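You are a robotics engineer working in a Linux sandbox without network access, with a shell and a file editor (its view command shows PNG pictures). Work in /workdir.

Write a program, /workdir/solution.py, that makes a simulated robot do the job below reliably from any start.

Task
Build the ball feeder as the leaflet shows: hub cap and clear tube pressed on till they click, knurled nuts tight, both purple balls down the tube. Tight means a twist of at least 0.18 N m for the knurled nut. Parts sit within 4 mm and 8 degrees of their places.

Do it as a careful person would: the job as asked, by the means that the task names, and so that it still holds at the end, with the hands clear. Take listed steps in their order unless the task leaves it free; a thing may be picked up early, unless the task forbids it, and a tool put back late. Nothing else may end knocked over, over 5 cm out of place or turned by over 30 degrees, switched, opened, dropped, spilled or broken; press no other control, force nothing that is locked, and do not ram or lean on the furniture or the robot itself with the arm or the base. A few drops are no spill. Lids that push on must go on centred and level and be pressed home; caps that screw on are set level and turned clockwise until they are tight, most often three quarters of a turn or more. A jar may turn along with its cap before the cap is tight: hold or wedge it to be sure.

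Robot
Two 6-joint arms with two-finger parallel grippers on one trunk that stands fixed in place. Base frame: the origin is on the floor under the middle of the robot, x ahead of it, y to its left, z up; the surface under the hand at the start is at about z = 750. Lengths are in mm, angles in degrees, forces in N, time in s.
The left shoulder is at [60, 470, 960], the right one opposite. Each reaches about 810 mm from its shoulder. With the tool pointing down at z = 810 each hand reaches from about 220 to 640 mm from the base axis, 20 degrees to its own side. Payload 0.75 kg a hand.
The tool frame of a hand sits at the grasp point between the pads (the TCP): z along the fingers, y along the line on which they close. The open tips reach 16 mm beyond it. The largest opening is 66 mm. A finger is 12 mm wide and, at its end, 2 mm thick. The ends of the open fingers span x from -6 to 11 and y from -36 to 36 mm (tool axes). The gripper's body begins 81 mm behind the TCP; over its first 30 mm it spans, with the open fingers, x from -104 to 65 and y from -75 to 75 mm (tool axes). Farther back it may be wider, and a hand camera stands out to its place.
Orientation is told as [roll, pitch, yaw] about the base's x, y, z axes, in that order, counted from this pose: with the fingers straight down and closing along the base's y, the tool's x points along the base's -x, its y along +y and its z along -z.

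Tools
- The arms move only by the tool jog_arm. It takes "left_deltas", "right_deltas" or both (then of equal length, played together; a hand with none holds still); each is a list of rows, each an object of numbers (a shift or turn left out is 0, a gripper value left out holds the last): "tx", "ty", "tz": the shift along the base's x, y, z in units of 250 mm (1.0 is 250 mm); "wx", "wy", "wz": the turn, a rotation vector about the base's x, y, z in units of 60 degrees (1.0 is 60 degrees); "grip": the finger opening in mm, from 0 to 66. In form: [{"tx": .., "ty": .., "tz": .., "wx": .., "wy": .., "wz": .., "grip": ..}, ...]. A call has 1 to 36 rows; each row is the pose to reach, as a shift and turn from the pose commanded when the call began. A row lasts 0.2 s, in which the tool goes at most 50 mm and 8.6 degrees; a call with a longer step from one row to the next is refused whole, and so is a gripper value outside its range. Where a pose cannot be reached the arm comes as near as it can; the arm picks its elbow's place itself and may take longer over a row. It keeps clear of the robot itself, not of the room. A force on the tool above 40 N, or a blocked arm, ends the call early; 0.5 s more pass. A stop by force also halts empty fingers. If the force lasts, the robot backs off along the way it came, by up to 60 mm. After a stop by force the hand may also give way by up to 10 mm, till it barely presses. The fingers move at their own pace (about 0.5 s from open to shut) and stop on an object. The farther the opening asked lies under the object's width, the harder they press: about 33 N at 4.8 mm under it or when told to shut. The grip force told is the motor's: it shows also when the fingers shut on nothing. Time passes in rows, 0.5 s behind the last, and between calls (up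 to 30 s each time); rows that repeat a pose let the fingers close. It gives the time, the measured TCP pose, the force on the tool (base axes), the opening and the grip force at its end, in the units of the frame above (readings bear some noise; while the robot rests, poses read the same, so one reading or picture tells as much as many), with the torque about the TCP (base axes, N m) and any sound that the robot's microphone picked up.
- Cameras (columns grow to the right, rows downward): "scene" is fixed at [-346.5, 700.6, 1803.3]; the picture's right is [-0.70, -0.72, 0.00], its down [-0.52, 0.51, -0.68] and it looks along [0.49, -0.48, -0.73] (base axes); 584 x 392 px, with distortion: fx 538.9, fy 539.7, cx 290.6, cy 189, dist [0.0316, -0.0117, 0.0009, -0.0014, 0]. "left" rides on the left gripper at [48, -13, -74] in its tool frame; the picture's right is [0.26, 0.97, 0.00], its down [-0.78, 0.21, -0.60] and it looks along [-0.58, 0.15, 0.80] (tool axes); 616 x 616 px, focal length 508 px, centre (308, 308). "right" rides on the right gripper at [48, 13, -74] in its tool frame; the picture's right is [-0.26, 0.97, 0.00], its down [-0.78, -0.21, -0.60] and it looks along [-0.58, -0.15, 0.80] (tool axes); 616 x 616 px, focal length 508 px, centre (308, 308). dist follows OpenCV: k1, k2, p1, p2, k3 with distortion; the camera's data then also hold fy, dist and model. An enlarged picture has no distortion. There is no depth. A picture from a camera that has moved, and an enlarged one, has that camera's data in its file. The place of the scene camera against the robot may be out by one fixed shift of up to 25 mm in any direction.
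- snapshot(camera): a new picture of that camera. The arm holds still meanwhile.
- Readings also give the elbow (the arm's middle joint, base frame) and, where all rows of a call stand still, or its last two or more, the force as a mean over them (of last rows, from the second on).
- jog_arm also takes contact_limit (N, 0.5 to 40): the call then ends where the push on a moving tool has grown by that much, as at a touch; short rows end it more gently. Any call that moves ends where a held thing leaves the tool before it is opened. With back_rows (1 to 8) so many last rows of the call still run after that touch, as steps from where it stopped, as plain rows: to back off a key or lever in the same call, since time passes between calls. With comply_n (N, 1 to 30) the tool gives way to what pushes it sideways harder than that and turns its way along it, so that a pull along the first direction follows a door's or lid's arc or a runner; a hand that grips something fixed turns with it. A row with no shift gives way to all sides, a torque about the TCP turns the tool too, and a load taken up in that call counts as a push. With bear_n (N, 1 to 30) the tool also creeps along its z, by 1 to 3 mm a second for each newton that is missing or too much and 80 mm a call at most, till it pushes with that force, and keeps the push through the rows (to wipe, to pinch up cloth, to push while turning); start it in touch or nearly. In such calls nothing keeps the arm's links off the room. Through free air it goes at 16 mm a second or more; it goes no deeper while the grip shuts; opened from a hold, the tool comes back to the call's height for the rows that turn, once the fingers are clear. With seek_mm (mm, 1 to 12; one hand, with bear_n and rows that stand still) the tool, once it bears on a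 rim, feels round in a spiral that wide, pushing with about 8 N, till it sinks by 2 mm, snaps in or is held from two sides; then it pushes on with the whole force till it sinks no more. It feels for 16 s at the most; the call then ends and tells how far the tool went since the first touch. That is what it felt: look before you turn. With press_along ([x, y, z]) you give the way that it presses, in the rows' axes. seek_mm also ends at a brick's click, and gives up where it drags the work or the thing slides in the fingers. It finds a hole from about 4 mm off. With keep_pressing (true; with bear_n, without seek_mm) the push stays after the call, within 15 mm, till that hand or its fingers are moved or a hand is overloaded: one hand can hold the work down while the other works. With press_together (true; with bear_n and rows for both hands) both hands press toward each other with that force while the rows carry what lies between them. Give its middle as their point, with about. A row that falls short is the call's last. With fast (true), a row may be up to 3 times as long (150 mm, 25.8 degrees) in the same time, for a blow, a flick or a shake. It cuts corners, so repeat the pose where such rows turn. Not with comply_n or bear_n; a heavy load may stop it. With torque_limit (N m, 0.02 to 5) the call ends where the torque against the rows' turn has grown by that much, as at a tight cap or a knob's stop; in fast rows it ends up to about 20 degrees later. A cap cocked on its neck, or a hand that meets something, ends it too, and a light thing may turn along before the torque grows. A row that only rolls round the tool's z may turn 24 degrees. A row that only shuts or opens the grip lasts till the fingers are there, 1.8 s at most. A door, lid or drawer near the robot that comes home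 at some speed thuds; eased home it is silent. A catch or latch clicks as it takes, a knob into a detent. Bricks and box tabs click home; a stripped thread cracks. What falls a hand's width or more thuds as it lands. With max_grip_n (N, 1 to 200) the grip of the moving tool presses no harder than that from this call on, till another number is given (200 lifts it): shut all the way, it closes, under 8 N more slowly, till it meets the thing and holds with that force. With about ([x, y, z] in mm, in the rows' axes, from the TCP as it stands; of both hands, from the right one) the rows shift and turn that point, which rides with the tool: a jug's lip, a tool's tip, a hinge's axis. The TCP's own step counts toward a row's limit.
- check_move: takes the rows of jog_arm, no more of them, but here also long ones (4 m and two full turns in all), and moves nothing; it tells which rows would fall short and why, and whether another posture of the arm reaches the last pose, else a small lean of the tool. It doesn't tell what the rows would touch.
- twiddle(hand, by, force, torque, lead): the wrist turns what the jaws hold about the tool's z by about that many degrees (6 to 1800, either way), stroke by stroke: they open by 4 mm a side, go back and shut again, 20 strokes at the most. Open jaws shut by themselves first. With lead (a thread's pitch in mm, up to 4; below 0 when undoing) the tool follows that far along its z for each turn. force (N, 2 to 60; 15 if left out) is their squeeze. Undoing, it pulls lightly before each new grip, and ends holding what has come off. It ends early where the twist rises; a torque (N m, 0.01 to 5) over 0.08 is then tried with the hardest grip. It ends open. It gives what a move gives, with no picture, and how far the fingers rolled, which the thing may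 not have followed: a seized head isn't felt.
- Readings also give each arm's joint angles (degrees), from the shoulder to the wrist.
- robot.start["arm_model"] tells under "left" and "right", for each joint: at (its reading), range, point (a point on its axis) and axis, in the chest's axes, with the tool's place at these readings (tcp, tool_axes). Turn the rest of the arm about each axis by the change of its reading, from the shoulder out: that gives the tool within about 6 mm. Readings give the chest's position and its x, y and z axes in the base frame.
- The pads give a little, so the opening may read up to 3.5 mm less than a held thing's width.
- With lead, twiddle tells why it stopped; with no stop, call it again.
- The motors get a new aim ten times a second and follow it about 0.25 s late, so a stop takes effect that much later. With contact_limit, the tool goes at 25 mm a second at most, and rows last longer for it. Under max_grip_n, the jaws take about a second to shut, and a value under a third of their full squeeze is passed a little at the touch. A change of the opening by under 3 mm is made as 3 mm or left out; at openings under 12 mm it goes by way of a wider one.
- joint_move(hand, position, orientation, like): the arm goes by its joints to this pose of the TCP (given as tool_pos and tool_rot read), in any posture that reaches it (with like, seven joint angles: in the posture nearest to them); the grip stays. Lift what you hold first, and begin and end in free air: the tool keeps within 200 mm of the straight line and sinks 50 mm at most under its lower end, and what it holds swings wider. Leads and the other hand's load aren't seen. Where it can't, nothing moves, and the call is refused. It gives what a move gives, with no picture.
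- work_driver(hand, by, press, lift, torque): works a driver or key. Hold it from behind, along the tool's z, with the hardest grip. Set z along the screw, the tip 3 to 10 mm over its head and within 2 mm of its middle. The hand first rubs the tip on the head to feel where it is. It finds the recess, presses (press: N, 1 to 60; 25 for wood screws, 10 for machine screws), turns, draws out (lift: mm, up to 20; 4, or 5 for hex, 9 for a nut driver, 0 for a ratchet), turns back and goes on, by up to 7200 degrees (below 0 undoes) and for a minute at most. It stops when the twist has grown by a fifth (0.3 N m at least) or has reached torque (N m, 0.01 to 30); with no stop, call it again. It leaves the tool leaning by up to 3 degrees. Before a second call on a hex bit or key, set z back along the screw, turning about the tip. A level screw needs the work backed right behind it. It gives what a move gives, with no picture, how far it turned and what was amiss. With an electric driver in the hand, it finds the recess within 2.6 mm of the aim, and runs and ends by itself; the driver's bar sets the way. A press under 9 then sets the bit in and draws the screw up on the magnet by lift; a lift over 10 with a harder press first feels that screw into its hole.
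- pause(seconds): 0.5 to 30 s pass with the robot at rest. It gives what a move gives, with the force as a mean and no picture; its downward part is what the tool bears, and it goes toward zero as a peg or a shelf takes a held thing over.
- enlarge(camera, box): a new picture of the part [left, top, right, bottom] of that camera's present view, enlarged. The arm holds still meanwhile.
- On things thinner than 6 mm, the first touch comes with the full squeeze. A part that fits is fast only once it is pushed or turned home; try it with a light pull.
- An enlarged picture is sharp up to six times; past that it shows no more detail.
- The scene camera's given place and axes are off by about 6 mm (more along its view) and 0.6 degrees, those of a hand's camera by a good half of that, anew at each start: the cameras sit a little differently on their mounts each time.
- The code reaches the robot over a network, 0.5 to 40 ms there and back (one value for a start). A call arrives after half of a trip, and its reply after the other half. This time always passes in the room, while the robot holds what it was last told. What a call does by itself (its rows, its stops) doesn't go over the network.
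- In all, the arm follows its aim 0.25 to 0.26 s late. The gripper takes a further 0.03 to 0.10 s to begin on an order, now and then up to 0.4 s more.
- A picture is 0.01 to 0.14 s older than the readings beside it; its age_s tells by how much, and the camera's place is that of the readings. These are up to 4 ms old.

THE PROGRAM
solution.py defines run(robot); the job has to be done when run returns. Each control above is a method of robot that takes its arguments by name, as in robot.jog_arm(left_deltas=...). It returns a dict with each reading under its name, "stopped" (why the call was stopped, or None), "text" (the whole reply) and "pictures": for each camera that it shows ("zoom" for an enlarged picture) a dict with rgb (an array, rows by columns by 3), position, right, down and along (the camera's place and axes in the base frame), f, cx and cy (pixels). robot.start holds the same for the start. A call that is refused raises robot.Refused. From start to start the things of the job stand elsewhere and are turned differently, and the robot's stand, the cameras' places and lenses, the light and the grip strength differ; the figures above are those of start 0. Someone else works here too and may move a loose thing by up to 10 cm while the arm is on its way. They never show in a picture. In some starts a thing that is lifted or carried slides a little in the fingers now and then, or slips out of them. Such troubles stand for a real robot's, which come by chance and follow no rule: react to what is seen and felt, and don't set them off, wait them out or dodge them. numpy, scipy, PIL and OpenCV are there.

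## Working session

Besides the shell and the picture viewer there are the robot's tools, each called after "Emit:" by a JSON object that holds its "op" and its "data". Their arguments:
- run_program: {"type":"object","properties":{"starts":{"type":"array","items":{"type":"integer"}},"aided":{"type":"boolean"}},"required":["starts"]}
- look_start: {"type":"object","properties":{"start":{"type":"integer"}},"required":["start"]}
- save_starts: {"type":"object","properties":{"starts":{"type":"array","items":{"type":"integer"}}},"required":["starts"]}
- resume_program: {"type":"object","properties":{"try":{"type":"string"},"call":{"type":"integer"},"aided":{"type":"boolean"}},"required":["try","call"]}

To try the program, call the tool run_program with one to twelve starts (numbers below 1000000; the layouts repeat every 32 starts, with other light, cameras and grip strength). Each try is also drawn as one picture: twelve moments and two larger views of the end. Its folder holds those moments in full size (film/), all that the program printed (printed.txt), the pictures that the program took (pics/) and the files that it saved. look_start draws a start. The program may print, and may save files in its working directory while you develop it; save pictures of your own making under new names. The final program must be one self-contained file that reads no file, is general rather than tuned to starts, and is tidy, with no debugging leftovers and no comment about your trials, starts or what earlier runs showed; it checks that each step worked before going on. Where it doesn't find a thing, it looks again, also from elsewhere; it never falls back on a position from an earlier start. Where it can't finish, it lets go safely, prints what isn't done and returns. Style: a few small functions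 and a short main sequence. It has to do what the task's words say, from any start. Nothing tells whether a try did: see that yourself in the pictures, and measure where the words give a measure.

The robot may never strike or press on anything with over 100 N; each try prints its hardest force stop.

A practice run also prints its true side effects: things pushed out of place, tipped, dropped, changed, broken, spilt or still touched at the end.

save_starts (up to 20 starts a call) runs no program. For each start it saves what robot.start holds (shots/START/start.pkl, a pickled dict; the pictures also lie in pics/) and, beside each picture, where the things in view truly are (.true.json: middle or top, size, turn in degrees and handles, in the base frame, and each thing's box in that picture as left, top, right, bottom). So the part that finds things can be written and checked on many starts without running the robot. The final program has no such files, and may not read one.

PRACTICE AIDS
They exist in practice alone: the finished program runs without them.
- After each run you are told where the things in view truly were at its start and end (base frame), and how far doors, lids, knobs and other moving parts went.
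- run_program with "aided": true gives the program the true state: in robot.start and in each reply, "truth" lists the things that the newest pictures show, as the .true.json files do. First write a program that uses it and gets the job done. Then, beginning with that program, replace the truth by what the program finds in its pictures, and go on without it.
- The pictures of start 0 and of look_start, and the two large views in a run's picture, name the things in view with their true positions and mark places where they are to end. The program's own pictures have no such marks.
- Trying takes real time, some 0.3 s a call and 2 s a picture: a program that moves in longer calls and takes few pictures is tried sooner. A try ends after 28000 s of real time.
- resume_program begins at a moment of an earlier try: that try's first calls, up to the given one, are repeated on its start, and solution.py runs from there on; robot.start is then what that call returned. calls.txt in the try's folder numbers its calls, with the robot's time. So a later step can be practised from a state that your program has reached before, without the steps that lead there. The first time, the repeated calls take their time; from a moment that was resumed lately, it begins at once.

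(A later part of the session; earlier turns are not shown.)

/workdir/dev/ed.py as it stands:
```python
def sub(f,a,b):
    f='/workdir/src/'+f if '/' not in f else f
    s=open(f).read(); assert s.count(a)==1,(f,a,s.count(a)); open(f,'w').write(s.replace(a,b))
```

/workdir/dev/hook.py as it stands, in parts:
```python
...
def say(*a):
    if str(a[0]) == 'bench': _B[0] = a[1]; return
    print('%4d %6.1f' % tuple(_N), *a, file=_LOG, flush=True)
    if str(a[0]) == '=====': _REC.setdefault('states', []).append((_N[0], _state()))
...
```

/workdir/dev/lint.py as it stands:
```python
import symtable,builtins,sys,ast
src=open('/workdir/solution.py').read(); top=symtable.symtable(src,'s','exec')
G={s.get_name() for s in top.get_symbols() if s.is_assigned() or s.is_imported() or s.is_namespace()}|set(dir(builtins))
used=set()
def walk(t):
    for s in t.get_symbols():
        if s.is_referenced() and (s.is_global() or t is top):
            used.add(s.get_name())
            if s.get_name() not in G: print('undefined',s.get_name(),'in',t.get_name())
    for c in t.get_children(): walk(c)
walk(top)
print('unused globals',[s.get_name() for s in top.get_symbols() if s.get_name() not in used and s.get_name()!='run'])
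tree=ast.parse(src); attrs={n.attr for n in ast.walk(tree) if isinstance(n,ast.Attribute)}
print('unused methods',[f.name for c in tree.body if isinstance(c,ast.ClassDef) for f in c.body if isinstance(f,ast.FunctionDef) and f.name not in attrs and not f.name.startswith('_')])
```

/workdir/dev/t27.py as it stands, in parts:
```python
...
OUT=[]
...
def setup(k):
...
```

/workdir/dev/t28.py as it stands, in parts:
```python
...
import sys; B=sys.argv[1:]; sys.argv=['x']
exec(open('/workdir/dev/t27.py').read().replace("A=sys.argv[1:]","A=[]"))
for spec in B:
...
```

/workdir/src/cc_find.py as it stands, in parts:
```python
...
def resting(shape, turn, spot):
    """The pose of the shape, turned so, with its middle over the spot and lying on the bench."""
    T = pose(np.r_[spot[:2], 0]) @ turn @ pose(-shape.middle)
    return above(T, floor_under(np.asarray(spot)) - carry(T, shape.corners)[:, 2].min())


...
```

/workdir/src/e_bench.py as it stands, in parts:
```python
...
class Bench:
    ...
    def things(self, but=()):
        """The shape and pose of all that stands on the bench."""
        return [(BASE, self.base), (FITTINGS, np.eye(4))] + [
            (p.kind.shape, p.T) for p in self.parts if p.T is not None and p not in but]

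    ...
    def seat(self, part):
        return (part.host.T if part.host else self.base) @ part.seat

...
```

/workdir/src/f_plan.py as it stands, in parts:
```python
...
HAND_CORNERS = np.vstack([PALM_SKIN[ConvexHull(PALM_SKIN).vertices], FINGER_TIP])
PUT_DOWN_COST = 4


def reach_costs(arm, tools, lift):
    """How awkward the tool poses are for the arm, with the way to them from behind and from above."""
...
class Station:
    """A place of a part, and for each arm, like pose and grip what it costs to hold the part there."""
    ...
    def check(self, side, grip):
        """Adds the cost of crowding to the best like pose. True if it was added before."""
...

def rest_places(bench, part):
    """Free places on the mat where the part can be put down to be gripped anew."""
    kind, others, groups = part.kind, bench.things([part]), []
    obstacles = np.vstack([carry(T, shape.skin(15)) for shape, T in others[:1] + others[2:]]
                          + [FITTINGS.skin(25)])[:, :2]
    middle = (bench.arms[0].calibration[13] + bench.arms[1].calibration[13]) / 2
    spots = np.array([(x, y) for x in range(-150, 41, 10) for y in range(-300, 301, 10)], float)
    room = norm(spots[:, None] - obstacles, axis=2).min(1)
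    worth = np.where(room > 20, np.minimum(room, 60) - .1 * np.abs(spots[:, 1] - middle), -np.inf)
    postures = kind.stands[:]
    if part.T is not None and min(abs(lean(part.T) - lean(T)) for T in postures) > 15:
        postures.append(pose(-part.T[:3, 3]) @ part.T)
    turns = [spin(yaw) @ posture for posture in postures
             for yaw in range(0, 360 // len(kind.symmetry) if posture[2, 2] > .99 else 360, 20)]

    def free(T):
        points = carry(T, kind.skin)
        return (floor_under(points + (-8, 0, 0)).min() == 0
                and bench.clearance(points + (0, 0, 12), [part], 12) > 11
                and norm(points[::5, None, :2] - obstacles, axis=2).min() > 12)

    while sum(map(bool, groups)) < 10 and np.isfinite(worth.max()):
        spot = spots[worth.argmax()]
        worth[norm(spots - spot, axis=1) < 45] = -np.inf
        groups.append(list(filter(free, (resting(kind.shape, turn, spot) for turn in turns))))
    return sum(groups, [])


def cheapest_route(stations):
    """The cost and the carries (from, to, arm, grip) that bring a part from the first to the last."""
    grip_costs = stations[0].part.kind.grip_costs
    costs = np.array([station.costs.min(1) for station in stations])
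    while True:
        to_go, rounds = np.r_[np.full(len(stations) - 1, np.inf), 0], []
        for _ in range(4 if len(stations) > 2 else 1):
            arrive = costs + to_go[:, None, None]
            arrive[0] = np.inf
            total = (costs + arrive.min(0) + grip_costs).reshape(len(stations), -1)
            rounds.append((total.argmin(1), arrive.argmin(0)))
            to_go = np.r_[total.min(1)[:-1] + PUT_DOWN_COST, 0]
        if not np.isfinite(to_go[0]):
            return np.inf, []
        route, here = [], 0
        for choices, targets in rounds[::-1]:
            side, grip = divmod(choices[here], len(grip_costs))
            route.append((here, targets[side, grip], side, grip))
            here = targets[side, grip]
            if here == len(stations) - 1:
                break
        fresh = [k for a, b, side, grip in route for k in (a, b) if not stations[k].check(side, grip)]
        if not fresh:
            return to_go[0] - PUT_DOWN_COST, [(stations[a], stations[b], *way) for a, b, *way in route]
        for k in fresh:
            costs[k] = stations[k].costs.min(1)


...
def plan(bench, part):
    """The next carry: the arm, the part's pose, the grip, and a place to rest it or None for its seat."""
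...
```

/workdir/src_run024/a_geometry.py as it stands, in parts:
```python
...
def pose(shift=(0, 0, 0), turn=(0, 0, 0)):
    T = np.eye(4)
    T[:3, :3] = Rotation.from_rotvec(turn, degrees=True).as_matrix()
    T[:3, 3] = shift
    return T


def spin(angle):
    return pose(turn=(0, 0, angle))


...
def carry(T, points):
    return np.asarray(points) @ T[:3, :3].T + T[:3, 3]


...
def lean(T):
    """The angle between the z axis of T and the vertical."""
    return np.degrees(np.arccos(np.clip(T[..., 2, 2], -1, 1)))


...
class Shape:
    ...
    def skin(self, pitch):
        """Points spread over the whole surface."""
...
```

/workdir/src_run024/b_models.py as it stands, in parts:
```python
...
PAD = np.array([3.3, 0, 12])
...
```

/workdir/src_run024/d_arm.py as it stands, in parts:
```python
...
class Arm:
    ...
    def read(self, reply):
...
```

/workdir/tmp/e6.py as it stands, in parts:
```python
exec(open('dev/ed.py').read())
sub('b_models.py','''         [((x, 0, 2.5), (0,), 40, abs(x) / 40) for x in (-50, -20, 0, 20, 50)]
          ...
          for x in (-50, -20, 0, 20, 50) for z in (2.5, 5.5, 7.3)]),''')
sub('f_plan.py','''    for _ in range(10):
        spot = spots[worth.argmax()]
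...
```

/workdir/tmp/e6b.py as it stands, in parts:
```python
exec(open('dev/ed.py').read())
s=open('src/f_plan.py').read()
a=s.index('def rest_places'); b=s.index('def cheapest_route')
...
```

```bash
cd /workdir && cat src/a_geometry.py && cat dev/lay.py && python3 dev/lay.py 2>&1 | cut -c1-260 | head -40
```

```text
"""Builds the ball feeder as its leaflet shows.

Lengths are in mm, angles in degrees. Poses are 4x4 matrices in the bench frame: its origin is
on the mat under the middle of the feeder's base, and its axes run along the mat's grid.
The hand cameras calibrate each arm on that grid and find the parts by colour and outline.
"""
from copy import copy
from itertools import product

import cv2
import numpy as np
from numpy.linalg import inv, norm
from scipy import ndimage
from scipy.optimize import least_squares
from scipy.spatial import ConvexHull
from scipy.spatial.transform import Rotation

cv2.setNumThreads(1)


class Trouble(Exception):
    """A step did not work out."""


class Resisted(Trouble):
    """A turn met its torque limit."""


# ---------------------------------------------------------------- poses and solids

def pose(shift=(0, 0, 0), turn=(0, 0, 0)):
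    T = np.eye(4)
    T[:3, :3] = Rotation.from_rotvec(turn, degrees=True).as_matrix()
    T[:3, 3] = shift
    return T


def spin(angle):
    return pose(turn=(0, 0, angle))


def above(T, height):
    return pose((0, 0, height)) @ T


def moved(T, step):
    """T shifted by step[:3] and turned about its own origin by step[3:]."""
    U = pose(T[:3, 3] + step[:3], step[3:])
    U[:3, :3] = U[:3, :3] @ T[:3, :3]
    return U


def offset(A, B):
    """The step that moves B onto A."""
    turn = Rotation.from_matrix(A[..., :3, :3] @ np.swapaxes(B[..., :3, :3], -1, -2))
    return np.concatenate([A[..., :3, 3] - B[..., :3, 3], turn.as_rotvec(degrees=True)], -1)


def carry(T, points):
    return np.asarray(points) @ T[:3, :3].T + T[:3, 3]


def unit(v):
    return v / norm(v, axis=-1, keepdims=True)


def dot(a, b):
    return (a * b).sum(-1)


def lean(T):
    """The angle between the z axis of T and the vertical."""
    return np.degrees(np.arccos(np.clip(T[..., 2, 2], -1, 1)))


class Solid:
    """A convex solid. Each row of edges is a point, its tangent and the two faces' normals."""

    def __init__(self, corners, pitch=1.5):
        corners = np.array(corners, float)
        hull = ConvexHull(corners)
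        faces, edges = hull.equations, []
        for i, (triangle, neighbours) in enumerate(zip(hull.simplices, hull.neighbors)):
            for k, j in enumerate(neighbours):
                if j > i and faces[i, :3] @ faces[j, :3] < .9999:
                    a, b = corners[np.delete(triangle, k)]
                    n = int(norm(b - a) / pitch) + 1
                    frame = np.r_[unit(b - a), faces[i, :3], faces[j, :3]]
                    edges += [np.r_[a + (b - a) * (m + .5) / n, frame] for m in range(n)]
        self.corners, self.edges = corners[hull.vertices], np.array(edges)
        self.faces = np.unique(faces.round(5), axis=0)
        self.triangles = corners[hull.simplices]
        self.low, self.high = corners.min(0), corners.max(0)


def box(x0, x1, y0, y1, z0, z1, bevel=0, pitch=1.5):
    low, high = np.array([x0, y0, z0]), np.array([x1, y1, z1])
    return Solid([np.where(side, high, low) - (2 * side - 1) * bevel * (1 - axis)
                  for side in map(np.array, np.ndindex(2, 2, 2)) for axis in np.eye(3)], pitch)


def lathe(profile, x=0, y=0, sides=24):
    angles = np.arange(sides) * 2 * np.pi / sides
    return Solid([(x + r * np.cos(a), y + r * np.sin(a), z) for r, z in profile for a in angles])


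def hole(radius, z, x=0, y=0):
    """The edge points of a round hole in an upward face."""
    a = np.linspace(0, 2 * np.pi, max(16, int(radius * 4)), endpoint=False)
    c, s, o = np.cos(a), np.sin(a), 0 * a
    return np.c_[x + radius * c, y + radius * s, z + o, -s, c, o, o, o, o + 1, o, o, o + 1]


class Shape:
    """A few solids and holes in the frame of one thing."""

    def __init__(self, solids, holes=()):
        self.solids = solids
        self.edges = np.vstack([s.edges for s in solids] + list(holes))
        self.is_hole = np.arange(len(self.edges)) >= sum(len(s.edges) for s in solids)
        self.corners = np.vstack([s.corners for s in solids])
        self.low, self.high = self.corners.min(0), self.corners.max(0)
        self.middle, self.radius = (self.low + self.high) / 2, norm(self.high - self.low) / 2

    def hides(self, eye, points, swell=-.15):
        """Which of the points lie behind the shape as seen from the eye."""
        hidden = np.zeros(len(points), bool)
        for solid in self.solids:
            normals, levels = solid.faces[:, :3], solid.faces[:, 3] - swell
            a, b = normals @ eye + levels, points @ normals.T + levels
            near = np.flatnonzero(~(b[:, a > 0] > 0).any(1))
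            b = b[near]
            t = a / np.where(a == b, 1e-9, a - b)
            enter = np.where(a > 0, t, 0).max(1)
            leave = np.where((a <= 0) & (b > 0), t, 1).min(1)
            hidden[near[enter < leave]] = True
        return hidden

    def outline(self, eye):
        """The edges that the eye sees: points, tangents, the silhouette's normals, and hole flags."""
        points, tangents, first, second = np.split(self.edges, 4, axis=1)
        sight = eye - points
        a, b = dot(sight, first) > 0, dot(sight, second) > 0
        crease = a & b & ((dot(first, second) < .5) | self.is_hole)
        keep = np.flatnonzero((a != b) | crease)
        keep = keep[~self.hides(eye, points[keep])]
        out = unit(np.cross(sight[keep], tangents[keep]))
        out *= (np.sign(dot(out, (first + second)[keep])) * (a != b)[keep])[:, None]
        return points[keep], tangents[keep], out, self.is_hole[keep]

    def distance(self, points, reach=30.):
        """How near the nearest point comes to the shape; reach if none comes that near."""
        points = points[((points > self.low - reach) & (points < self.high + reach)).all(1)]
        for solid in self.solids:
            near = points[((points > solid.low - reach) & (points < solid.high + reach)).all(1)]
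            if len(near):
                reach = min(reach, (near @ solid.faces[:, :3].T + solid.faces[:, 3]).max(1).min())
        return reach

    def facets(self, count):
        """Random points of the surface, counted from the middle, and their normals."""
        triangles, random = np.vstack([s.triangles for s in self.solids]), np.random.default_rng(0)
        normals = np.cross(triangles[:, 1] - triangles[:, 0], triangles[:, 2] - triangles[:, 0])
        areas = np.cumsum(norm(normals, axis=1))
        drawn = np.searchsorted(areas, (np.arange(count) + .5) / count * areas[-1])
        points = (random.dirichlet((1, 1, 1), count)[..., None] * triangles[drawn]).sum(1)
        return np.array([points - self.middle, unit(normals[drawn])])

    def skin(self, pitch):
        """Points spread over the whole surface."""
        points = []
        for a, b, c in np.vstack([s.triangles for s in self.solids]):
            n = int(max(norm(b - a), norm(c - a), norm(c - b)) / pitch * 1.5) + 1
            i, j = np.tril_indices(n + 1)
            points.append(a + np.outer(i - j, b - a) / n + np.outer(j, c - a) / n)
        points = np.vstack([self.corners] + points)
        return points[np.unique(np.floor(points / pitch), axis=0, return_index=True)[1]]

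import json,sys
def things(s):
    T={}
    for c in ('scene','left','right'):
        d=json.load(open(f'/workdir/shots/{s}/pics/000_{c}.true.json'))
        for t in d['things']: T[(t['name'],tuple(t['centre']))]=t
    return list(T.values())
if __name__=='__main__':
  for s in range(16):
    T=things(s); b=[t for t in T if t['name']=='feeder base'][0]; bx,by=b['centre'][:2]
    o=f"{s} base {bx:.0f},{by:.0f},{b['yaw']:.0f} z{b['foot_top_z'][0]:.0f}|"
    for n,k in (('servo','sv'),('ball chute','ch'),('shelf plate','sh'),('pocket wheel','wh'),('hub cap','cap'),('tube bridge','br'),('knurled nut','n'),('clear tube','tu'),('purple ball','b')):
        for t in T:
            if t['name']==n:
                o+=f" {k}({t['centre'][0]-bx:.0f},{t['centre'][1]-by:.0f}"+(f",{t['yaw']:.0f}" if k in('sv','ch','sh','br','tu') else '')+(f",t{t['tilt']}" if t['tilt'] not in(0,) and (k!='tu' or t['tilt']!=90) else '')+(f",z{t['foot_top_z'][0]:.0f}" if t['foot_top_z'][0]!=757 and k!='sh' else '')+')'
    print(o)
0 base 390,60,-90 z757| sv(-143,183,115) ch(-144,-59,82) sh(35,-220,-90) wh(-4,311) cap(-32,-108) br(-50,-347,-9,t3,z749) n(-132,-141) n(-19,-213) tu(-69,140,77) b(-138,49) b(-164,259)
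1 base 440,-90,-90 z757| sv(-110,31,-156) ch(-44,232,-2) sh(35,-220,-90) wh(-1,355,t7,z748) cap(-116,77) br(-38,-220,-90) n(-170,-64) n(-132,-115) tu(-166,-197,67) b(-118,290,z765) b(-1,223)
2 base 440,60,-90 z757| sv(-16,163,153) ch(-119,156,81) sh(35,-220,-90) wh(-9,317) cap(-122,-168) br(-81,-339,-81,t3,z750) n(-120,41) n(-147,-226) tu(-32,-186,3) b(-96,-58)
3 base 490,10,-90 z757| sv(20,145,-90) ch(-154,-10,-151) sh(35,-220,-90) wh(0,298) cap(-31,194) br(-52,-261,81) n(-168,-144) n(-159,-250) tu(-123,83,-7) b(-35,135) b(-171,168)
4 base 440,60,-90 z757| sv(-171,104,79) ch(-24,136,168) sh(35,-220,-90) wh(10,350,t7,z748) cap(-103,-249) br(-166,-170,-85) n(-149,-47) n(-33,-298) tu(-57,-113,13) b(-140,44) b(60,121)
5 base 490,10,-90 z757| sv(-106,-9,-55) ch(-105,-163,-21) sh(35,-220,-90) wh(26,303) cap(-169,-18) br(-38,-220,-90) n(-163,-252) n(-56,-338) tu(-138,-309,-5) b(-158,169) b(10,158)
6 base 540,-40,-90 z757| sv(-108,322,169) ch(-117,85,-20) sh(35,-220,-90) wh(-1,223) cap(-183,41,t36,z748) br(-38,-220,-90) n(-37,108) n(-174,-28) tu(-89,151,35) b(-141,154) b(11,352,z750)
7 base 390,-140,-90 z757| sv(-20,115,176) ch(-43,-170,-76) sh(35,-220,-90) wh(33,323) cap(-129,-316) br(-47,-335,104,t3,z750) n(-174,-299) n(-47,-120) tu(-123,116,-28) b(-90,-31) b(-150,303)
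8 base 390,60,-90 z757| sv(20,145,-90) ch(-56,152,-13) sh(35,-220,-90) wh(2,315) cap(-161,262) br(-38,-220,-90) n(-166,-219) n(-107,-129) tu(-161,34,-3) b(32,239) b(52,181)
9 base 390,60,-90 z757| sv(35,178,-105) ch(-43,134,-163) sh(35,-220,-90) wh(-40,355,t7,z749) cap(-134,85) br(-47,-233,-101) n(-161,-133) n(-114,-158) tu(-114,194,51) b(-97,90) b(-96,27)
10 base 540,-90,-90 z757| sv(32,147,-5) ch(-71,181,-133) sh(35,-220,-90) wh(26,300) cap(-142,358,t90,z748) br(-63,-174,-48) n(-169,-272) n(-77,-332) tu(-161,-25,2) b(-155,295) b(-56,247)
11 base 390,10,-90 z757| sv(-167,275,-91) ch(-135,155,152) sh(35,-220,-90) wh(-5,316) cap(-6,125) br(-87,-201,-176) n(-113,-301) n(-22,-323) tu(-160,-325,-20) b(-122,319) b(44,123)
12 base 390,-40,-90 z757| sv(-31,388,-14,t90,z750) ch(-136,166,179) sh(35,-220,-90) wh(0,260) cap(-22,129) br(-38,-220,-90) n(-168,-111) n(-169,-29) tu(-93,68,24) b(37,351,z750) b(31,159)
13 base 440,-90,-90 z757| sv(33,178,-63) ch(-111,0,73) sh(35,-220,-90) wh(17,291) cap(-162,116) br(-38,-220,-90) n(-104,-73) n(-101,-130) tu(-159,-125,-9) b(-157,75) b(-153,303)
14 base 390,10,-90 z757| sv(-20,120,29) ch(-142,105,-22) sh(35,-220,-90) wh(-25,279) cap(-163,354,t93,z746) br(-38,-220,-90) n(-138,-142) n(-153,-203) tu(26,-327,-9,t89,z753) b(-117,2) b(-149,218)
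15 base 390,-140,-90 z757| sv(3,186,26) ch(-107,160,91) sh(35,-220,-90) wh(25,279) cap(-174,92) br(-133,-82,-87) n(-115,33) n(-14,-117) tu(-134,-279,13) b(-116,339)
```

```bash
cd /workdir && export OMP_NUM_THREADS=1 && cat > dev/t35.py <<'E'
import sys; B=sys.argv[1:]; sys.argv=['x']
exec(open('/workdir/dev/t27.py').read())
for k in map(int,B):
    bench,o=setup(k)
    for p in bench.parts[:2]: p.T=bench.seat(p); p.mounted=p.placed=True
    p=bench.parts[2]
    print(k,o,[a.calibration[:6].round(1) for a in bench.arms])
    here=Station(bench,p,p.T); seat=Station(bench,p,bench.seat(p),p.entry+30)
    for nm,st in (('here',here),('seat',seat)):
        for s in (0,1):
            c=st.costs[s].min(0); g=np.argsort(c)[:4]
            print(' ',nm,s,[(round(float(c[i]),1),carry(p.kind.grips[i],PAD).round().tolist(),round(float(180-lean(p.kind.grips[i])))) for i in g])
    R=rest_places(bench,p); print('  rests',len(R),sorted({tuple(T[:2,3].round()) for T in R}))
    try: plan(bench,p); print(OUT[-1].replace('array',''))
    except Trouble as e: print(e)
E
time python3 dev/t35.py 4 10
```

```text
4 [540  60 757] [array([ 0.1,  2.9, -2.5,  0.6, -0.7,  1.8]), array([-2. ,  2.2,  0.3,  2.4, -0.1, -0.4])]
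  here 0 [(inf, [-54.0, 0.0, -0.0], 180), (inf, [-54.0, 0.0, -0.0], 175), (inf, [-54.0, 0.0, -0.0], 170), (inf, [-54.0, 0.0, -0.0], 165)]
  here 1 [(0.0, [54.0, 0.0, 2.0], 5), (0.0, [54.0, 0.0, -0.0], 5), (0.0, [-54.0, 0.0, 7.0], 5), (0.0, [-54.0, 0.0, 2.0], 5)]
  seat 0 [(0.4, [54.0, 0.0, -0.0], 25), (0.4, [54.0, 0.0, -0.0], 30), (0.4, [54.0, 0.0, 2.0], 30), (0.4, [54.0, 0.0, 6.0], 30)]
  seat 1 [(inf, [-54.0, 0.0, -0.0], 180), (inf, [-54.0, 0.0, -0.0], 175), (inf, [-54.0, 0.0, -0.0], 170), (inf, [-54.0, 0.0, -0.0], 165)]
  rests 13 [(np.float64(-60.0), np.float64(-190.0)), (np.float64(-50.0), np.float64(140.0)), (np.float64(-30.0), np.float64(190.0)), (np.float64(0.0), np.float64(150.0)), (np.float64(20.0), np.float64(200.0))]
plan shelf cost 39.9 [('right', [-54.0, 0.0, 5.5], 'tilts', [5, 5], ([ -60., -190.,    0.])), ('left', [-20.0, 0.0, 7.3], 'tilts', [40, 40], ([-30., 190.,   0.])), ('left', [54.0, 0.0, 7.3], 'tilts', [25, 25], ([32.,  0., 51.]))]Traceback (most recent call last):
  File "/workdir/dev/t35.py", line 4, in <module>
    bench,o=setup(k)
            ~~~~~^^^
  File "<string>", line 7, in setup
  File "<string>", line 7, in mock
TypeError: 'list' object is not callable

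real	0m4.550s
user	0m3.640s
sys	0m0.217s
```

```bash
cd /workdir && ls runs/024_start6 | head -20; head -c 1200 runs/024_start6/calls.txt; ls runs/024_start6/pics | head -5; python3 -c "
import cv2,numpy as np
a=[cv2.imread(f'shots/{s}/pics/000_scene.png') for s in (6,10,3,5)]
a=[x[40:340,80:520] for x in a]
cv2.imwrite('tmp/sc.png',cv2.resize(np.vstack([np.hstack(a[:2]),np.hstack(a[2:])]),None,fx=1.3,fy=1.3))"
```

```text
calls.txt
film
film.png
log.txt
pics
printed.txt
rec.pkl
solution.py
1 2.4 s jog_arm
2 3.9 s jog_arm
3 4.0 s snapshot
4 7.0 s jog_arm
5 7.0 s snapshot
6 9.3 s jog_arm
7 9.3 s snapshot
8 11.2 s jog_arm
9 11.2 s snapshot
10 13.3 s jog_arm
11 13.3 s snapshot
12 15.1 s jog_arm
13 15.1 s snapshot
14 18.0 s jog_arm
15 18.0 s snapshot
16 20.4 s jog_arm
17 20.5 s snapshot
18 22.8 s jog_arm
19 25.5 s jog_arm
20 25.5 s snapshot
21 28.5 s jog_arm
22 28.5 s snapshot
23 31.7 s jog_arm
24 31.7 s snapshot
25 34.3 s jog_arm
26 34.3 s snapshot
27 36.6 s jog_arm
28 36.6 s snapshot
29 38.6 s jog_arm
30 38.6 s snapshot
31 41.5 s jog_arm
32 41.5 s snapshot
33 44.0 s jog_arm
34 44.0 s snapshot
35 75.5 s jog_arm
36 77.8 s jog_arm
37 77.9 s snapshot
38 80.9 s jog_arm
39 80.9 s snapshot
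40 86.9 s jog_arm
41 86.9 s snapshot
42 88.8 s jog_arm
43 88.8 s snapshot
44 90.3 s jog_arm
45 91.8 s jog_arm
46 92.9 s jog_arm
47 95.2 s jog_arm
48 99.2 s jog_arm
49 99.2 s snapshot
50 100.9 s jog_arm
51 103.0 s jog_arm
52 104.1 s jog_arm
53 105.2 s jog_arm
54 108.0 s jog_arm
55 111.3 s jog_arm
56 114.7 s jog_arm
57 114.7 s snapshot
58 115.9 s jog_arm
59 118.8 s jog_arm
60 118.8 s snapshot
61 124.2 s jog_arm
62 124.2 s snapshot
63 125.8 s jog_arm
64 125.8 s snapshot
65 127.3 s jog_arm
66 12000_left.json
000_left.png
000_right.json
000_right.png
000_scene.json
```

```bash
cd /workdir && cat src/cc_find.py
```

```text
# ---------------------------------------------------------------- finding the parts

WORK_AREA = np.array([(-188, -440), (105, 500)])
FOUND, SUSPECT, CLEAR = .45, .22, .65  # scores of a fit


def floor_under(points, margin=0):
    """The height of the mat or the table under each point."""
    on_mat = ((points[..., :2] > MAT[0] - margin) & (points[..., :2] < MAT[1] + margin)).all(-1)
    return np.where(on_mat, 0, TABLE_LEVEL)


def elevation(points):
    """How near the points come to the mat or the table."""
    return (points[:, 2] - floor_under(points, 2)).min()


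def resting(shape, turn, spot):
    """The pose of the shape, turned so, with its middle over the spot and lying on the bench."""
    T = pose(np.r_[spot[:2], 0]) @ turn @ pose(-shape.middle)
    return above(T, floor_under(np.asarray(spot)) - carry(T, shape.corners)[:, 2].min())


def patch(reach, step, heights=(0,)):
    """Shifts that cover a square."""
    steps = np.arange(-reach, reach + .01, step)
    return np.array([(x, y, z) for x in steps for y in steps for z in heights])


def best_views(views, shape, T, others, count):
    """The views that show most of the shape, and show it largest."""
    points = carry(T, shape.corners[::len(shape.corners) // 24 + 1])
    worth = [view.shows(points, others).mean() ** 3 / norm(points[0] - view.eye) for view in views]
    return [views[i] for i in np.argsort(worth)[::-1][:count] if worth[i] >= .05 * max(worth)]


def climb(views, kind, T, others, steps=(3, 2.5, 2, 1.5)):
    """Shifts and turns the pose so that its silhouette parts the kind's colour from the rest."""
    turning = not kind.round or 10 < lean(T) < 170
    for step in steps:
        middle, options = carry(T, kind.shape.middle), []
        shifts = patch(2 * step, step * 2 / 3, np.arange(-2, 3) * step * .8)
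        for angle in np.array([0, -1, 1] if turning else [0]) * 60 * step / kind.shape.radius:
            U = pose(middle) @ spin(angle) @ pose(-middle) @ T
            worth = agreement(views, kind, U, others, shifts, step) - .003 * np.abs(shifts[:, 2])
            options.append((worth.max(), pose(shifts[worth.argmax()]) @ U))
        T = max(options, key=lambda option: option[0])[1]
    return T


def agreement(views, kind, T, others, shifts=np.zeros((1, 3)), band=2.):
    """Up to 1 for each shift: how well the silhouette has the colour inside and none outside."""
    sums = [view.contrast(kind.shape, T, kind.colour, shifts, others, band) for view in views]
    return sum(total for total, _ in sums) / (sum(count for _, count in sums) + kind.shape.radius)


def polish(views, kind, T, others, doubt, widths=(3, 2, 1.5, 1, .7), pivot=None):
    """Fits the edges; the score is high when colours and edges all agree with the pose."""
    T, met = fit(views, kind.shape, T, doubt, widths, others, pivot)
    return np.sqrt(met * max(agreement(views, kind, T, others)[0], 0)), T


def refine(views, kind, T, others, doubt):
    """Polishes a pose that is nearly right, or else some millimetres off."""
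    results = [polish(views, kind, T, others, doubt)]
    if results[0][0] < CLEAR:
        results.append(polish(views, kind, climb(views, kind, T, others), others, doubt))
    return max(results, key=lambda result: result[0])


def colour_votes(view, colour):
    mask = cv2.morphologyEx(view.mask(colour), cv2.MORPH_OPEN, np.ones((3, 3)))
    return (mask[1::3, 1::3] / np.float32(127.5) - 1) * view.unhidden()


class Search:
    """Looks for one kind of part in some views, among other things that are known."""
    HEIGHTS = (0,)

    def __init__(self, views, kind, others):
        self.views, self.kind, self.others = views, kind, others
        self.votes = {view: self.vote(view) for view in views}
        inward = kind.shape.middle - kind.skin
        self.points = (kind.skin + unit(inward + 1e-6))[::len(kind.skin) // 120 + 1]

    def vote(self, view):
        """For every third pixel 1 if it has the colour, -1 if not, 0 if it shows something known."""
        votes = colour_votes(view, self.kind.colour)
        uv = np.argwhere(votes > 0)[:, ::-1] * 3. + 1
        level = 0 if self.kind.colour in ("haze", "black", "brass") else 12
        ground = view.ground(uv, level)
        votes[votes > 0] *= view.shows(ground, self.others, 2) & (ground[:, 0] > WORK_AREA[0, 0] - level)
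        return votes

    def support(self, views, points):
        """From -1 to 1: how much the views agree that these groups of points have the colour."""
        votes = np.array([sample(self.votes[view], (view.project(points) - 1) / 3, cv2.BORDER_CONSTANT)
                          for view in views])
        return votes.sum((0, -1)) / (np.abs(votes).sum((0, -1)) + .3 * points.shape[-2])

    def spots(self):
        """The middles of the patches on the bench that have the colour and a fitting size."""
        size = np.sort(self.kind.shape.high - self.kind.shape.low)
        x, y = np.meshgrid(*[np.arange(low, high, 4.) for low, high in WORK_AREA.T])
        points = np.stack([x, y, 0 * x], -1)
        points[..., 2] = floor_under(points) + .6 * size[0]
        agreed = blur(self.support(self.views, points.reshape(-1, 1, 3)).reshape(x.shape), 1) > .15
        count, labels = cv2.connectedComponents(agreed.astype(np.uint8))
        patches = sorted((points[labels == k] for k in range(1, count)), key=len, reverse=True)
        return [p.mean(0) for p in patches if .15 < 16 * len(p) / size[1] / size[2] < 3][:8]

    def lay(self, turn, spot):
        return resting(self.kind.shape, turn, spot)

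    def guesses(self, views, posture, spot):
        """The likeliest few poses in this posture near the spot."""
        kind, upright = self.kind, abs(posture[2, 2]) > .99
        shifts = patch(9 + kind.shape.radius // 8 * 3, 3, self.HEIGHTS)
        poses = [self.lay(spin(yaw) @ posture, spot)
                 for yaw in range(0, 360 // len(kind.symmetry) if upright else 360, 10)]
        worth = np.array([self.support(views, carry(T, self.points) + shifts[:, None]) for T in poses])
        best = worth.max(1)
        peaks = [i for i in np.argsort(-best) if best[i] >= max(best[i - 1], best[(i + 1) % len(best)])]
        return [climb(views, kind, pose(shifts[worth[i].argmax()]) @ poses[i], self.others)
                for i in (range(len(poses)) if len(poses) < 10 else peaks[:3]) if best[i] > best.max() - .25]

    def examine(self, spot):
        """The best score and pose of such a part near the spot."""
        kind, results = self.kind, [(0, None)]
        views = best_views(self.views, kind.shape, self.lay(np.eye(4), spot), self.others, 4)
        for posture, chance in zip(kind.postures, kind.chances):
            for T in self.guesses(views, posture, spot):
                flat, tilted = (polish(views, kind, T, self.others, (5, 5, 4, a, a, 8)) for a in (.3, 6))
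                score, T = tilted if tilted[0] > flat[0] + .05 else flat
                results.append((score * chance * self.likelihood(views, T), T))
        return max(results, key=lambda result: result[0])

    def likelihood(self, views, T):
        """Near 1 if the pose rests on something, runs into nothing, and has its marks in place."""
        points = carry(T, self.kind.skin)
        body = (points + carry(T, self.kind.shape.middle)) / 2
        if body[:, 0].mean() < WORK_AREA[0, 0] or any(
                other.distance(carry(inv(U), body), 1) < -2 for other, U in self.others):
            return 0
        floors = floor_under(points)
        gaps = [shape.distance(carry(inv(U), points), 20) for shape, U in self.others]
        amiss = max(floors.min() - points[:, 2].min(), min((points[:, 2] - floors).min(), *gaps), 1.5) - 1.5
        seen = [sample(view.mask(colour), view.project(carry(T, [point])))[0] / 255
                for view in views for colour, point in self.kind.marks if view.shows(carry(T, [point]))[0]]
        return (.7 + .45 * np.mean(seen) if seen else 1) / (1 + (amiss / 6) ** 2)

    def finds(self):
        """Scores and poses of all that looks like such a part, the best first."""
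        results = [self.examine(spot) for spot in self.spots()]
        return sorted((result for result in results if result[0] > 0), key=lambda result: -result[0])


class TumbleSearch(Search):
    """Looks near a point for a part that lies in any posture and at any height, as after a fall."""
    HEIGHTS = (-10, -5, 0, 5)
    FLIPS = [pose(turn=180 * axis) for axis in np.eye(4)[:, :3]]

    def __init__(self, views, kind, others, point):
        super().__init__(views, kind, others)
        self.point, self.facets = point, kind.shape.facets(400)

    def vote(self, view):
        """Leaves out only those known things that have much the same colour."""
        votes, in_sight = colour_votes(view, self.kind.colour), view.unhidden()
        for thing in self.others:
            pixels = in_sight & ~view.unhidden(thing)
            if (votes[pixels] > 0).sum() > .4 * pixels.sum():
                votes[pixels] = np.minimum(votes[pixels], 0)
        return votes

    def spots(self):
        """The middles of the clouds in space that have the colour and lie open to the sky."""
        x, y, z = np.mgrid[-110:111:4, -110:111:4, -4:130:4]
        points = np.stack([x + self.point[0], y + self.point[1], z], -1)
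        agreed = np.array([self.support(self.views, layer.reshape(-1, 1, 3)) > .6 for layer in points])
        agreed = agreed.reshape(x.shape) & (z > floor_under(points)) & (points[..., 0] < 90)
        for shape, T in self.others:
            local = carry(inv(T), points[agreed])
            agreed[agreed] = ~shape.hides(carry(inv(T), self.point + (0, 0, 9999)), local, 2)
        labels, count = ndimage.label(agreed)
        clouds = [points[labels == k] for k in range(1, count + 1)]
        volume = np.prod(self.kind.shape.high - self.kind.shape.low)
        clouds = [cloud for cloud in clouds if .03 < 64 * len(cloud) / volume < 12]
        return [cloud.mean(0) for cloud in sorted(clouds, key=len, reverse=True)[:4]]

    def lay(self, turn, spot):
        return pose(spot) @ turn @ pose(-self.kind.shape.middle)

    def cover(self, turns, places):
        """For each pose, how much of the colour its silhouettes cover, less what they cover besides."""
        points, normals = self.facets[:, None] @ turns.inv().as_matrix()
        total = 0
        for view in self.views:
            uv = view.project(points + places[:, None])
            facing = np.abs(dot(normals, unit(places - view.eye)[:, None]))
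            total += dot(sample(self.votes[view], (uv - 1) / 3, cv2.BORDER_CONSTANT), facing)
        return total

    def tumbled(self, spot):
        """The best of many random poses, each worked step by step into the colour, and its flips."""
        shape, random = self.kind.shape, np.random.default_rng(0)
        turns, places = Rotation.random(150, random), np.tile(spot, (150, 1))
        best = np.full(150, -np.inf)
        for step in np.geomspace(.4, .015, 200):
            turned = Rotation.from_rotvec(random.normal(0, step, places.shape)) * turns
            shifted = places + random.normal(0, step * shape.radius / 2, places.shape)
            worth = self.cover(turned, shifted)
            better = worth >= best
            turns[better], places[better], best[better] = turned[better], shifted[better], worth[better]
            keep = np.argsort(-best)[:int(15 + 350 * step)]
            turns, places, best = turns[keep], places[keep], best[keep]
        centre = self.facets[0].mean(0)
        return [pose(places[k], turns[k].as_rotvec(degrees=True)) @ pose(centre) @ flip
                @ pose(-centre - shape.middle) for k in (0, 5, 12) for flip in self.FLIPS]

    def examine(self, spot):
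        results = [super().examine(spot)]
        for T in self.tumbled(spot) if results[0][0] < CLEAR else ():
            for _ in range(2):
                score, T = polish(self.views, self.kind, T, self.others, (4, 4, 4, 12, 12, 12))
            results.append((score * (.95 - lean(T) / 2000) * self.likelihood(self.views, T), T))
        return max(results, key=lambda result: result[0])
```

View /workdir/tmp/sc.png

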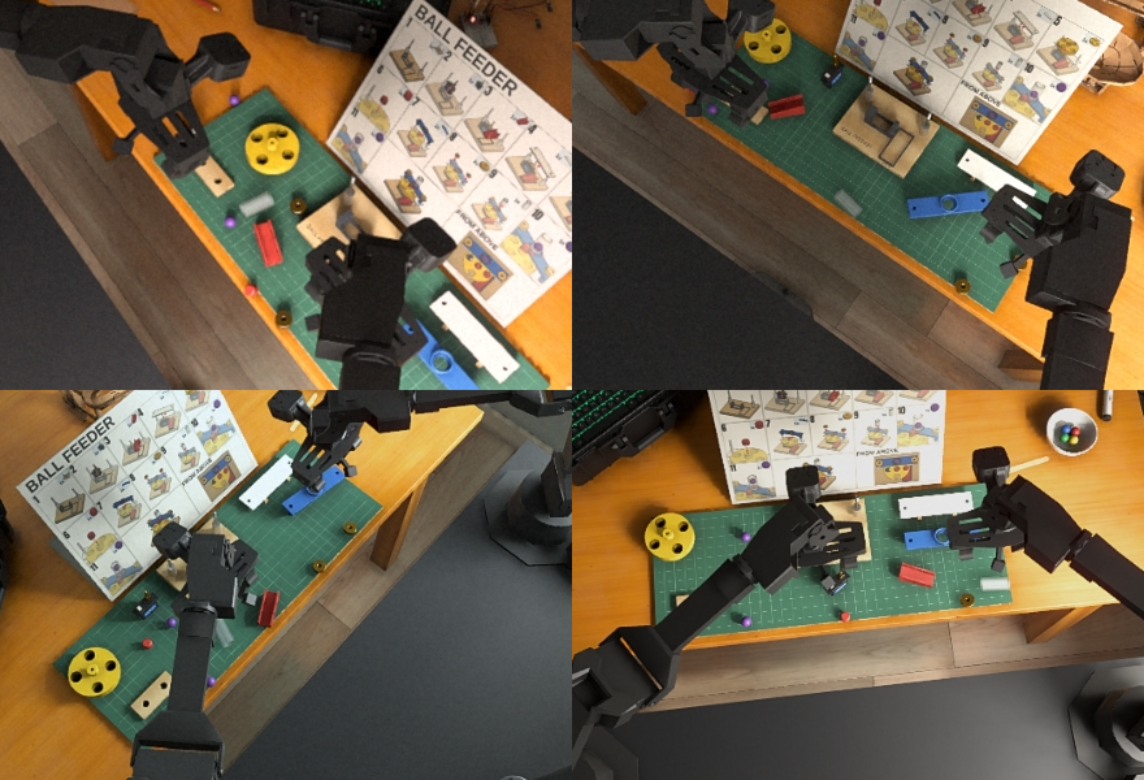

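```bash
cd /workdir && export OMP_NUM_THREADS=1 && cp -r src src_ctx10 && python3 - <<'E'
exec(open('dev/ed.py').read())
s=open('src/f_plan.py').read()
a=s.index('def rest_places'); b=s.index('def cheapest_route')
new='''def free_places(kind, turn, free, worth):
    """The best few places for a part turned so, from each spot's distance to other things and its worth."""
    cells = np.round(carry(resting(kind.shape, turn, (0, 0)), kind.skin)[:, :2] / SPOT_PITCH).astype(int)
    footprint = np.zeros(2 * np.abs(cells).max(0) + 1, bool)
    footprint[tuple((cells + np.abs(cells).max(0)).T)] = True
    room = ndimage.minimum_filter(free, footprint=footprint, mode="constant")
    worth, places = np.where(room > 11, np.minimum(room, 45) + worth, -np.inf), []
    while len(places) < 10 and np.isfinite(worth.max()):
        spot = SPOTS.reshape(-1, 2)[worth.argmax()]
        worth[norm(SPOTS - spot, axis=2) < 45] = -np.inf
        places.append(resting(kind.shape, turn, spot))
    return places


def rest_places(bench, part):
    """Free places on the mat where the part can be put down to be gripped anew."""
    kind, postures = part.kind, part.kind.stands[:]
    if part.T is not None and min(abs(lean(part.T) - lean(T)) for T in postures) > 15:
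        postures.append(pose(-part.T[:3, 3]) @ part.T)
    turns = [spin(yaw) @ posture for posture in postures
             for yaw in range(0, 360 // len(kind.symmetry) if posture[2, 2] > .99 else 360, 15)]
    obstacles = np.vstack([carry(T, shape.skin(7)) for shape, T in bench.things([part])])
    free = KDTree(obstacles[:, :2]).query(SPOTS)[0]
    middle = np.mean([arm.calibration[13] for arm in bench.arms])
    return [T for turn in turns for T in free_places(kind, turn, free, -.1 * np.abs(SPOTS[..., 1] - middle))]


'''
open('src/f_plan.py','w').write(s[:a]+new+s[b:])
sub('f_plan.py','PUT_DOWN_COST = 4\n','PUT_DOWN_COST = 4\nSPOT_PITCH = 4\nSPOTS = np.moveaxis(np.mgrid[-166:67:SPOT_PITCH, -320:321:SPOT_PITCH], 0, -1)\n')
sub('a_geometry.py','import ConvexHull','import ConvexHull, KDTree')
E
head -20 dev/off.py; sed -i 's/  R=rest_places(bench,p); print(.  rests.,len(R),.*$/  t0=time.time(); RR=rest_places(bench,p); print("  rests",len(RR),time.time()-t0)/' dev/t35.py; time python3 dev/t35.py 4 10 | grep -v "here\|seat"
```

```text
# offline helpers: load src and recorded views
import glob,pickle,sys,json,time,os,re
sys.path.insert(0,'/workdir/dev')
exec(''.join(open(f).read() for f in sorted(glob.glob('/workdir/src/*.py'))))
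from PIL import Image,ImageDraw
np.set_printoptions(precision=2,suppress=True,linewidth=220)
def say(*a): print(*a)
def rundir(run,s): return '/workdir/runs/%03d_start%d'%(run,s)
def load(run,s,pick=None):
    d=rundir(run,s); rec=pickle.load(open(d+'/rec.pkl','rb'))
    fs=[f for f in sorted(glob.glob(d+'/pics/*.png'),key=lambda f:int(os.path.basename(f).split('_')[0])) if not os.path.basename(f).startswith('000_')]
    out=[]; i=-1
    for k,r in enumerate(rec['views']):
        i+=1
        while norm(np.array(json.load(open(fs[i][:-3]+'json'))['position'])-r['given'][:3,3])>.2: i+=1
        f=fs[i]
        if pick and not pick(k,r): continue
        g=r['given']; v=View(dict(rgb=np.array(Image.open(f).convert('RGB')),f=r['f'],cx=r['centre'][0]+.5,cy=r['centre'][1]+.5,position=g[:3,3],right=g[:3,0],down=g[:3,1],along=g[:3,2]),r['tone'])
        v.T=r['T']; v.fingers=[(FINGERS[k],T) for k,T in zip((-1,1),r['fingers'])]; v.rec=r; v.file=f; v.angles=r['angles']; out.append(v)
    if run==10:
4 [540  60 757] [array([ 0.1,  2.9, -2.5,  0.6, -0.7,  1.8]), array([-2. ,  2.2,  0.3,  2.4, -0.1, -0.4])]
  rests 54 0.31041526794433594
plan shelf cost 24.5 [('right', [-54.0, 0.0, 7.3], 'tilts', [40, 40], ([-82., 136.,   0.])), ('left', [54.0, 0.0, 7.3], 'tilts', [25, 25], ([32.,  0., 51.]))]
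10 [540  60 757] [array([-1.8,  2. , -2.1,  0.1, -2.2,  1.1]), array([ 2.1, -0.4,  2.7,  2. , -1. ,  0.5])]
  rests 47 0.29718923568725586
plan shelf cost 22.2 [('right', [-54.0, 0.0, 7.3], 'tilts', [15, 15], ([-102., -228.,    0.])), ('left', [-54.0, 0.0, 7.3], 'tilts', [35, 35], ([32.,  0., 51.]))]
real	0m8.455s
user	0m7.135s
sys	0m0.270s
```

```bash
cd /workdir && export OMP_NUM_THREADS=1 && cat > dev/t36.py <<'E'
import sys; B=sys.argv[1:]; sys.argv=['x']
exec(open('/workdir/dev/t27.py').read())
for k in map(int,B):
    bench,o=setup(k)
    for p in bench.parts[:2]: p.T=bench.seat(p); p.mounted=p.placed=True
    p=bench.parts[2]
    print(k,[(q.name,q.middle[:2].round().tolist()) for q in bench.parts[3:]])
    for T in rest_places(bench,p):
        st=Station(bench,p,T,rest=True); c0=st.costs.min((1,2))
        if np.isfinite(c0).all():
            out=[]
            for s in (0,1):
                for _ in range(60):
                    g=(st.costs[s].min(0)+p.kind.grip_costs).argmin()
                    if st.check(s,g): break
                out.append((round(float(st.costs[s,:,g].min()),1),carry(p.kind.grips[g],PAD).round().tolist(),round(float(180-lean(p.kind.grips[g])))))
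            print(T[:2,3].round(),round(np.degrees(np.arctan2(T[1,0],T[0,0]))),c0.round(1),out)
E
time python3 dev/t36.py 4 10
```

```text
4 [('wheel', [10.0, 350.0]), ('cap', [-103.0, -249.0]), ('bridge', [-166.0, -170.0]), ('nut', [-149.0, -47.0]), ('nut', [-33.0, -298.0]), ('tube', [-57.0, -113.0]), ('ball', [-140.0, 44.0]), ('ball', [60.0, 121.0])]
[-74. 148.] 45 [0.  2.9] [(0.0, [0.0, 0.0, 6.0], 0), (7.2, [-54.0, 0.0, 7.0], 55)]
[-82. 136.] 60 [0.  1.9] [(0.0, [0.0, 0.0, 6.0], 0), (2.2, [-54.0, 0.0, 7.0], 40)]
[-86. 120.] 75 [0.  0.9] [(0.0, [0.0, 0.0, 6.0], 0), (3.2, [-54.0, 0.0, 7.0], 40)]
[-98. -16.] 90 [0. 0.] [(1.6, [-20.0, 0.0, 7.0], 0), (2.4, [54.0, 0.0, 6.0], 5)]
[-98.  32.] 90 [0.  0.2] [(2.2, [20.0, 0.0, 7.0], 10), (3.8, [-54.0, 0.0, 7.0], 20)]
[-98.  80.] 90 [0.  0.6] [(0.0, [20.0, 0.0, 6.0], 0), (6.0, [-54.0, 0.0, 7.0], 30)]
[-110. -140.] 105 [0.1 0. ] [(inf, [0.0, 0.0, 7.0], 55), (0.0, [-54.0, 0.0, 6.0], 0)]
[ -86. -188.] 120 [0.3 0. ] [(inf, [-54.0, 0.0, -0.0], 180), (0.0, [0.0, 0.0, 6.0], 0)]
[ -66. -196.] 135 [0.4 0. ] [(inf, [-54.0, 0.0, -0.0], 180), (0.0, [0.0, 0.0, 6.0], 0)]
[ -58. -192.] 150 [0.6 0. ] [(inf, [-54.0, 0.0, -0.0], 180), (0.0, [0.0, 0.0, 6.0], 0)]
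10 [('wheel', [26.0, 300.0]), ('cap', [-142.0, 358.0]), ('bridge', [-63.0, -174.0]), ('nut', [-169.0, -272.0]), ('nut', [-77.0, -332.0]), ('tube', [-161.0, -25.0]), ('ball', [-155.0, 295.0]), ('ball', [-56.0, 247.0])]
[-102.  120.] 45 [0.  0.9] [(0.0, [0.0, 0.0, 6.0], 0), (1.3, [-54.0, 0.0, 7.0], 40)]
[-110.  100.] 60 [0.  0.5] [(0.0, [0.0, 0.0, 6.0], 0), (0.5, [-54.0, 0.0, 7.0], 30)]
[-82. 136.] 60 [0.  1.9] [(0.0, [0.0, 0.0, 6.0], 0), (inf, [-54.0, 0.0, -0.0], 180)]
[-110.  100.] 75 [0.  0.6] [(0.0, [0.0, 0.0, 6.0], 0), (0.7, [54.0, 0.0, 7.0], 30)]
[-78. 136.] 75 [0.  2.8] [(0.0, [0.0, 0.0, 6.0], 0), (inf, [-54.0, 0.0, -0.0], 180)]
[-114.  100.] 90 [0. 1.] [(0.0, [0.0, 0.0, 6.0], 0), (2.0, [-54.0, 0.0, 7.0], 40)]
[-98. -20.] 90 [0. 0.] [(2.3, [0.0, 0.0, 6.0], 0), (2.4, [54.0, 0.0, 6.0], 5)]
[-98.  28.] 90 [0.  0.2] [(2.2, [20.0, 0.0, 7.0], 10), (4.6, [54.0, 0.0, 7.0], 20)]
[-122. -248.] 90 [1.3 0. ] [(inf, [-54.0, 0.0, -0.0], 180), (0.0, [0.0, 0.0, 6.0], 0)]
[-114.   52.] 105 [0.  1.2] [(0.0, [0.0, 0.0, 6.0], 0), (inf, [-54.0, 0.0, -0.0], 180)]
[-126. -232.] 105 [0.5 0. ] [(3.9, [-20.0, 0.0, 7.0], 40), (0.0, [0.0, 0.0, 6.0], 0)]
[-114. -228.] 120 [0.4 0. ] [(4.2, [-20.0, 0.0, 7.0], 40), (0.0, [0.0, 0.0, 6.0], 0)]
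[-102. -228.] 135 [0.6 0. ] [(0.7, [-54.0, 0.0, 7.0], 35), (0.0, [0.0, 0.0, 6.0], 0)]
[ -66. -256.] 135 [2.1 0. ] [(inf, [-54.0, 0.0, -0.0], 180), (0.0, [-54.0, 0.0, 6.0], 0)]
real	0m7.060s
user	0m6.330s
sys	0m0.168s
```

```bash
cd /workdir && export OMP_NUM_THREADS=1 && time timeout 560 python3 dev/t27.py 0 24 | cut -c1-210
```

```text
4 [540  60] [  35. -220.   10.] 0 shelf cost 24.5 [('right', [-54.0, 0.0, 7.3], 'tilts', [40, 40], ([-82., 136.,   0.])), ('left', [54.0, 0.0, 7.3], 'tilts', [25, 25], ([32.,  0., 51.]))]
5 [540  60] [  35. -220.   10.] 0 shelf cost 21.8 [('right', [-54.0, 0.0, 7.3], 'tilts', [15, 15], ([-122., -132.,    0.])), ('left', [54.0, 0.0, 7.3], 'tilts', [30, 30], ([32.,  0., 51.]))]
10 [540  60] [  35. -220.   10.] 0 shelf cost 22.2 [('right', [-54.0, 0.0, 7.3], 'tilts', [15, 15], ([-102., -228.,    0.])), ('left', [-54.0, 0.0, 7.3], 'tilts', [35, 35], ([32.,  0., 51.]))]
12 [490 -90] [-31. 388.   3.] 90 servo cost 12.3 [('left', [10.0, 0.0, 48.0], 'tilts', [5, 5], ([-49., 121.,  10.])), ('right', [10.0, 0.0, 48.0], 'tilts', [35, 55], ([-130., -256.,    0.])), ('right', [8.0, 0.
13 [540  60] [  35. -220.   10.] 0 shelf cost 21.9 [('right', [-54.0, 0.0, 7.3], 'tilts', [20, 20], ([-114.,   60.,    0.])), ('left', [54.0, 0.0, 7.3], 'tilts', [25, 25], ([32.,  0., 51.]))]
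14 [390  60] [-163.  354.    2.] 93 cap cost 14.0 [('left', [0.0, 0.0, 8.0], 'tilts', [20, 5], ([-67., 135.,   9.])), ('left', [0.0, 0.0, 8.0], 'tilts', [45, 45], ([ 0.,  0., 87.]))]
17 [540  60] [  35. -220.   10.] 0 shelf cost 22.4 [('right', [54.0, 0.0, 7.3], 'tilts', [15, 15], ([-110.,  -60.,    0.])), ('left', [-54.0, 0.0, 7.3], 'tilts', [25, 25], ([32.,  0., 51.]))]
real	6m46.319s
user	6m17.449s
sys	0m1.767s
```

```bash
cd /workdir && cat > dev/build.py <<'E'
import sys,glob,re
# usage: build.py final | build.py [extra files...]
src=''.join(open(f).read() for f in sorted(glob.glob('/workdir/src/*.py')))
if sys.argv[1:]==['final']: src=re.sub(r'(?m)^ *say\(.*\)\n','',src); assert 'say(' not in src
else:
    src+=''.join(open(f).read() for f in sys.argv[1:] if not f.startswith('+'))+open('/workdir/dev/hook.py').read()+''.join(open(f[1:]).read() for f in sys.argv[1:] if f.startswith('+'))
compile(src,'solution.py','exec'); open('/workdir/solution.py','w').write(src); print(len(src.split('\n')),'lines')
E
python3 dev/build.py final && python3 dev/lint.py; awk 'length>112' solution.py | wc -l; python3 dev/build.py; cat dev/over.py
```

```text
1984 lines
unused globals ['FINGER_ROOT', 'BOTH_X', 'a', 'b']
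unused methods []
3
2053 lines
import sys,re,glob
run=int(sys.argv[1]); S=sys.argv[2:] or sorted((d.split('start')[1] for d in glob.glob('/workdir/runs/%03d_start*'%run)),key=int)
for s in S:
    L=open('/workdir/runs/%03d_start%s/log.txt'%(run,s),errors='replace').read().split('\n'); out=[]; cur=None; print('--- start',s, [l for l in L if 'cpu' in l][-1:])
    for l in L:
        m=re.match(r'\s*(\d+)\s+([\d.]+) (.*)',l)
        if not m: continue
        n,t,x=m.groups(); x=x.strip()
        if x.startswith('====='): cur=['%s@%s'%(x[6:],n)]; out.append(cur)
        if cur is None: continue
        if x.startswith('plan'): cur.append('/'.join('%s%s,%s'%(a[0].upper(),b,c) for a,b,c in re.findall(r"'(left|right)', \d+, 'tilts', \[(\d+), (\d+)\]",x)))
        elif x.startswith('stroke'): cur.append(' '.join(x.split()[2:5]+x.split()[8:10]))
        elif x.startswith('RIM'): cur.append('r')
        elif x.startswith('SLID'): cur.append('SLID')
        elif x.startswith('LOST'): cur.append('LOST')
        elif x.startswith('left'): cur.append('in'+x.split()[1])
        elif x.startswith('review'): cur.append('rv%s/%s'%(x.split()[1][1:],x.split()[3][1:]))
        elif x.startswith('balls'): cur.append(x)
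        elif x.startswith('push'): cur.append('p')
        elif x.startswith('turned'): cur.append('R' if 'RESISTED' in x else '.')
        elif x.startswith('again'): cur.append('a')
        elif x.startswith('TROUBLE') and x[8:48] not in ' '.join(cur): cur.append('!!'+x[8:48])
    print(' | '.join(re.sub(r'(?<=[ .rpRa][.rpRa]) (?=[.rpRa]( |$))','',' '.join(c)) for c in out))
```

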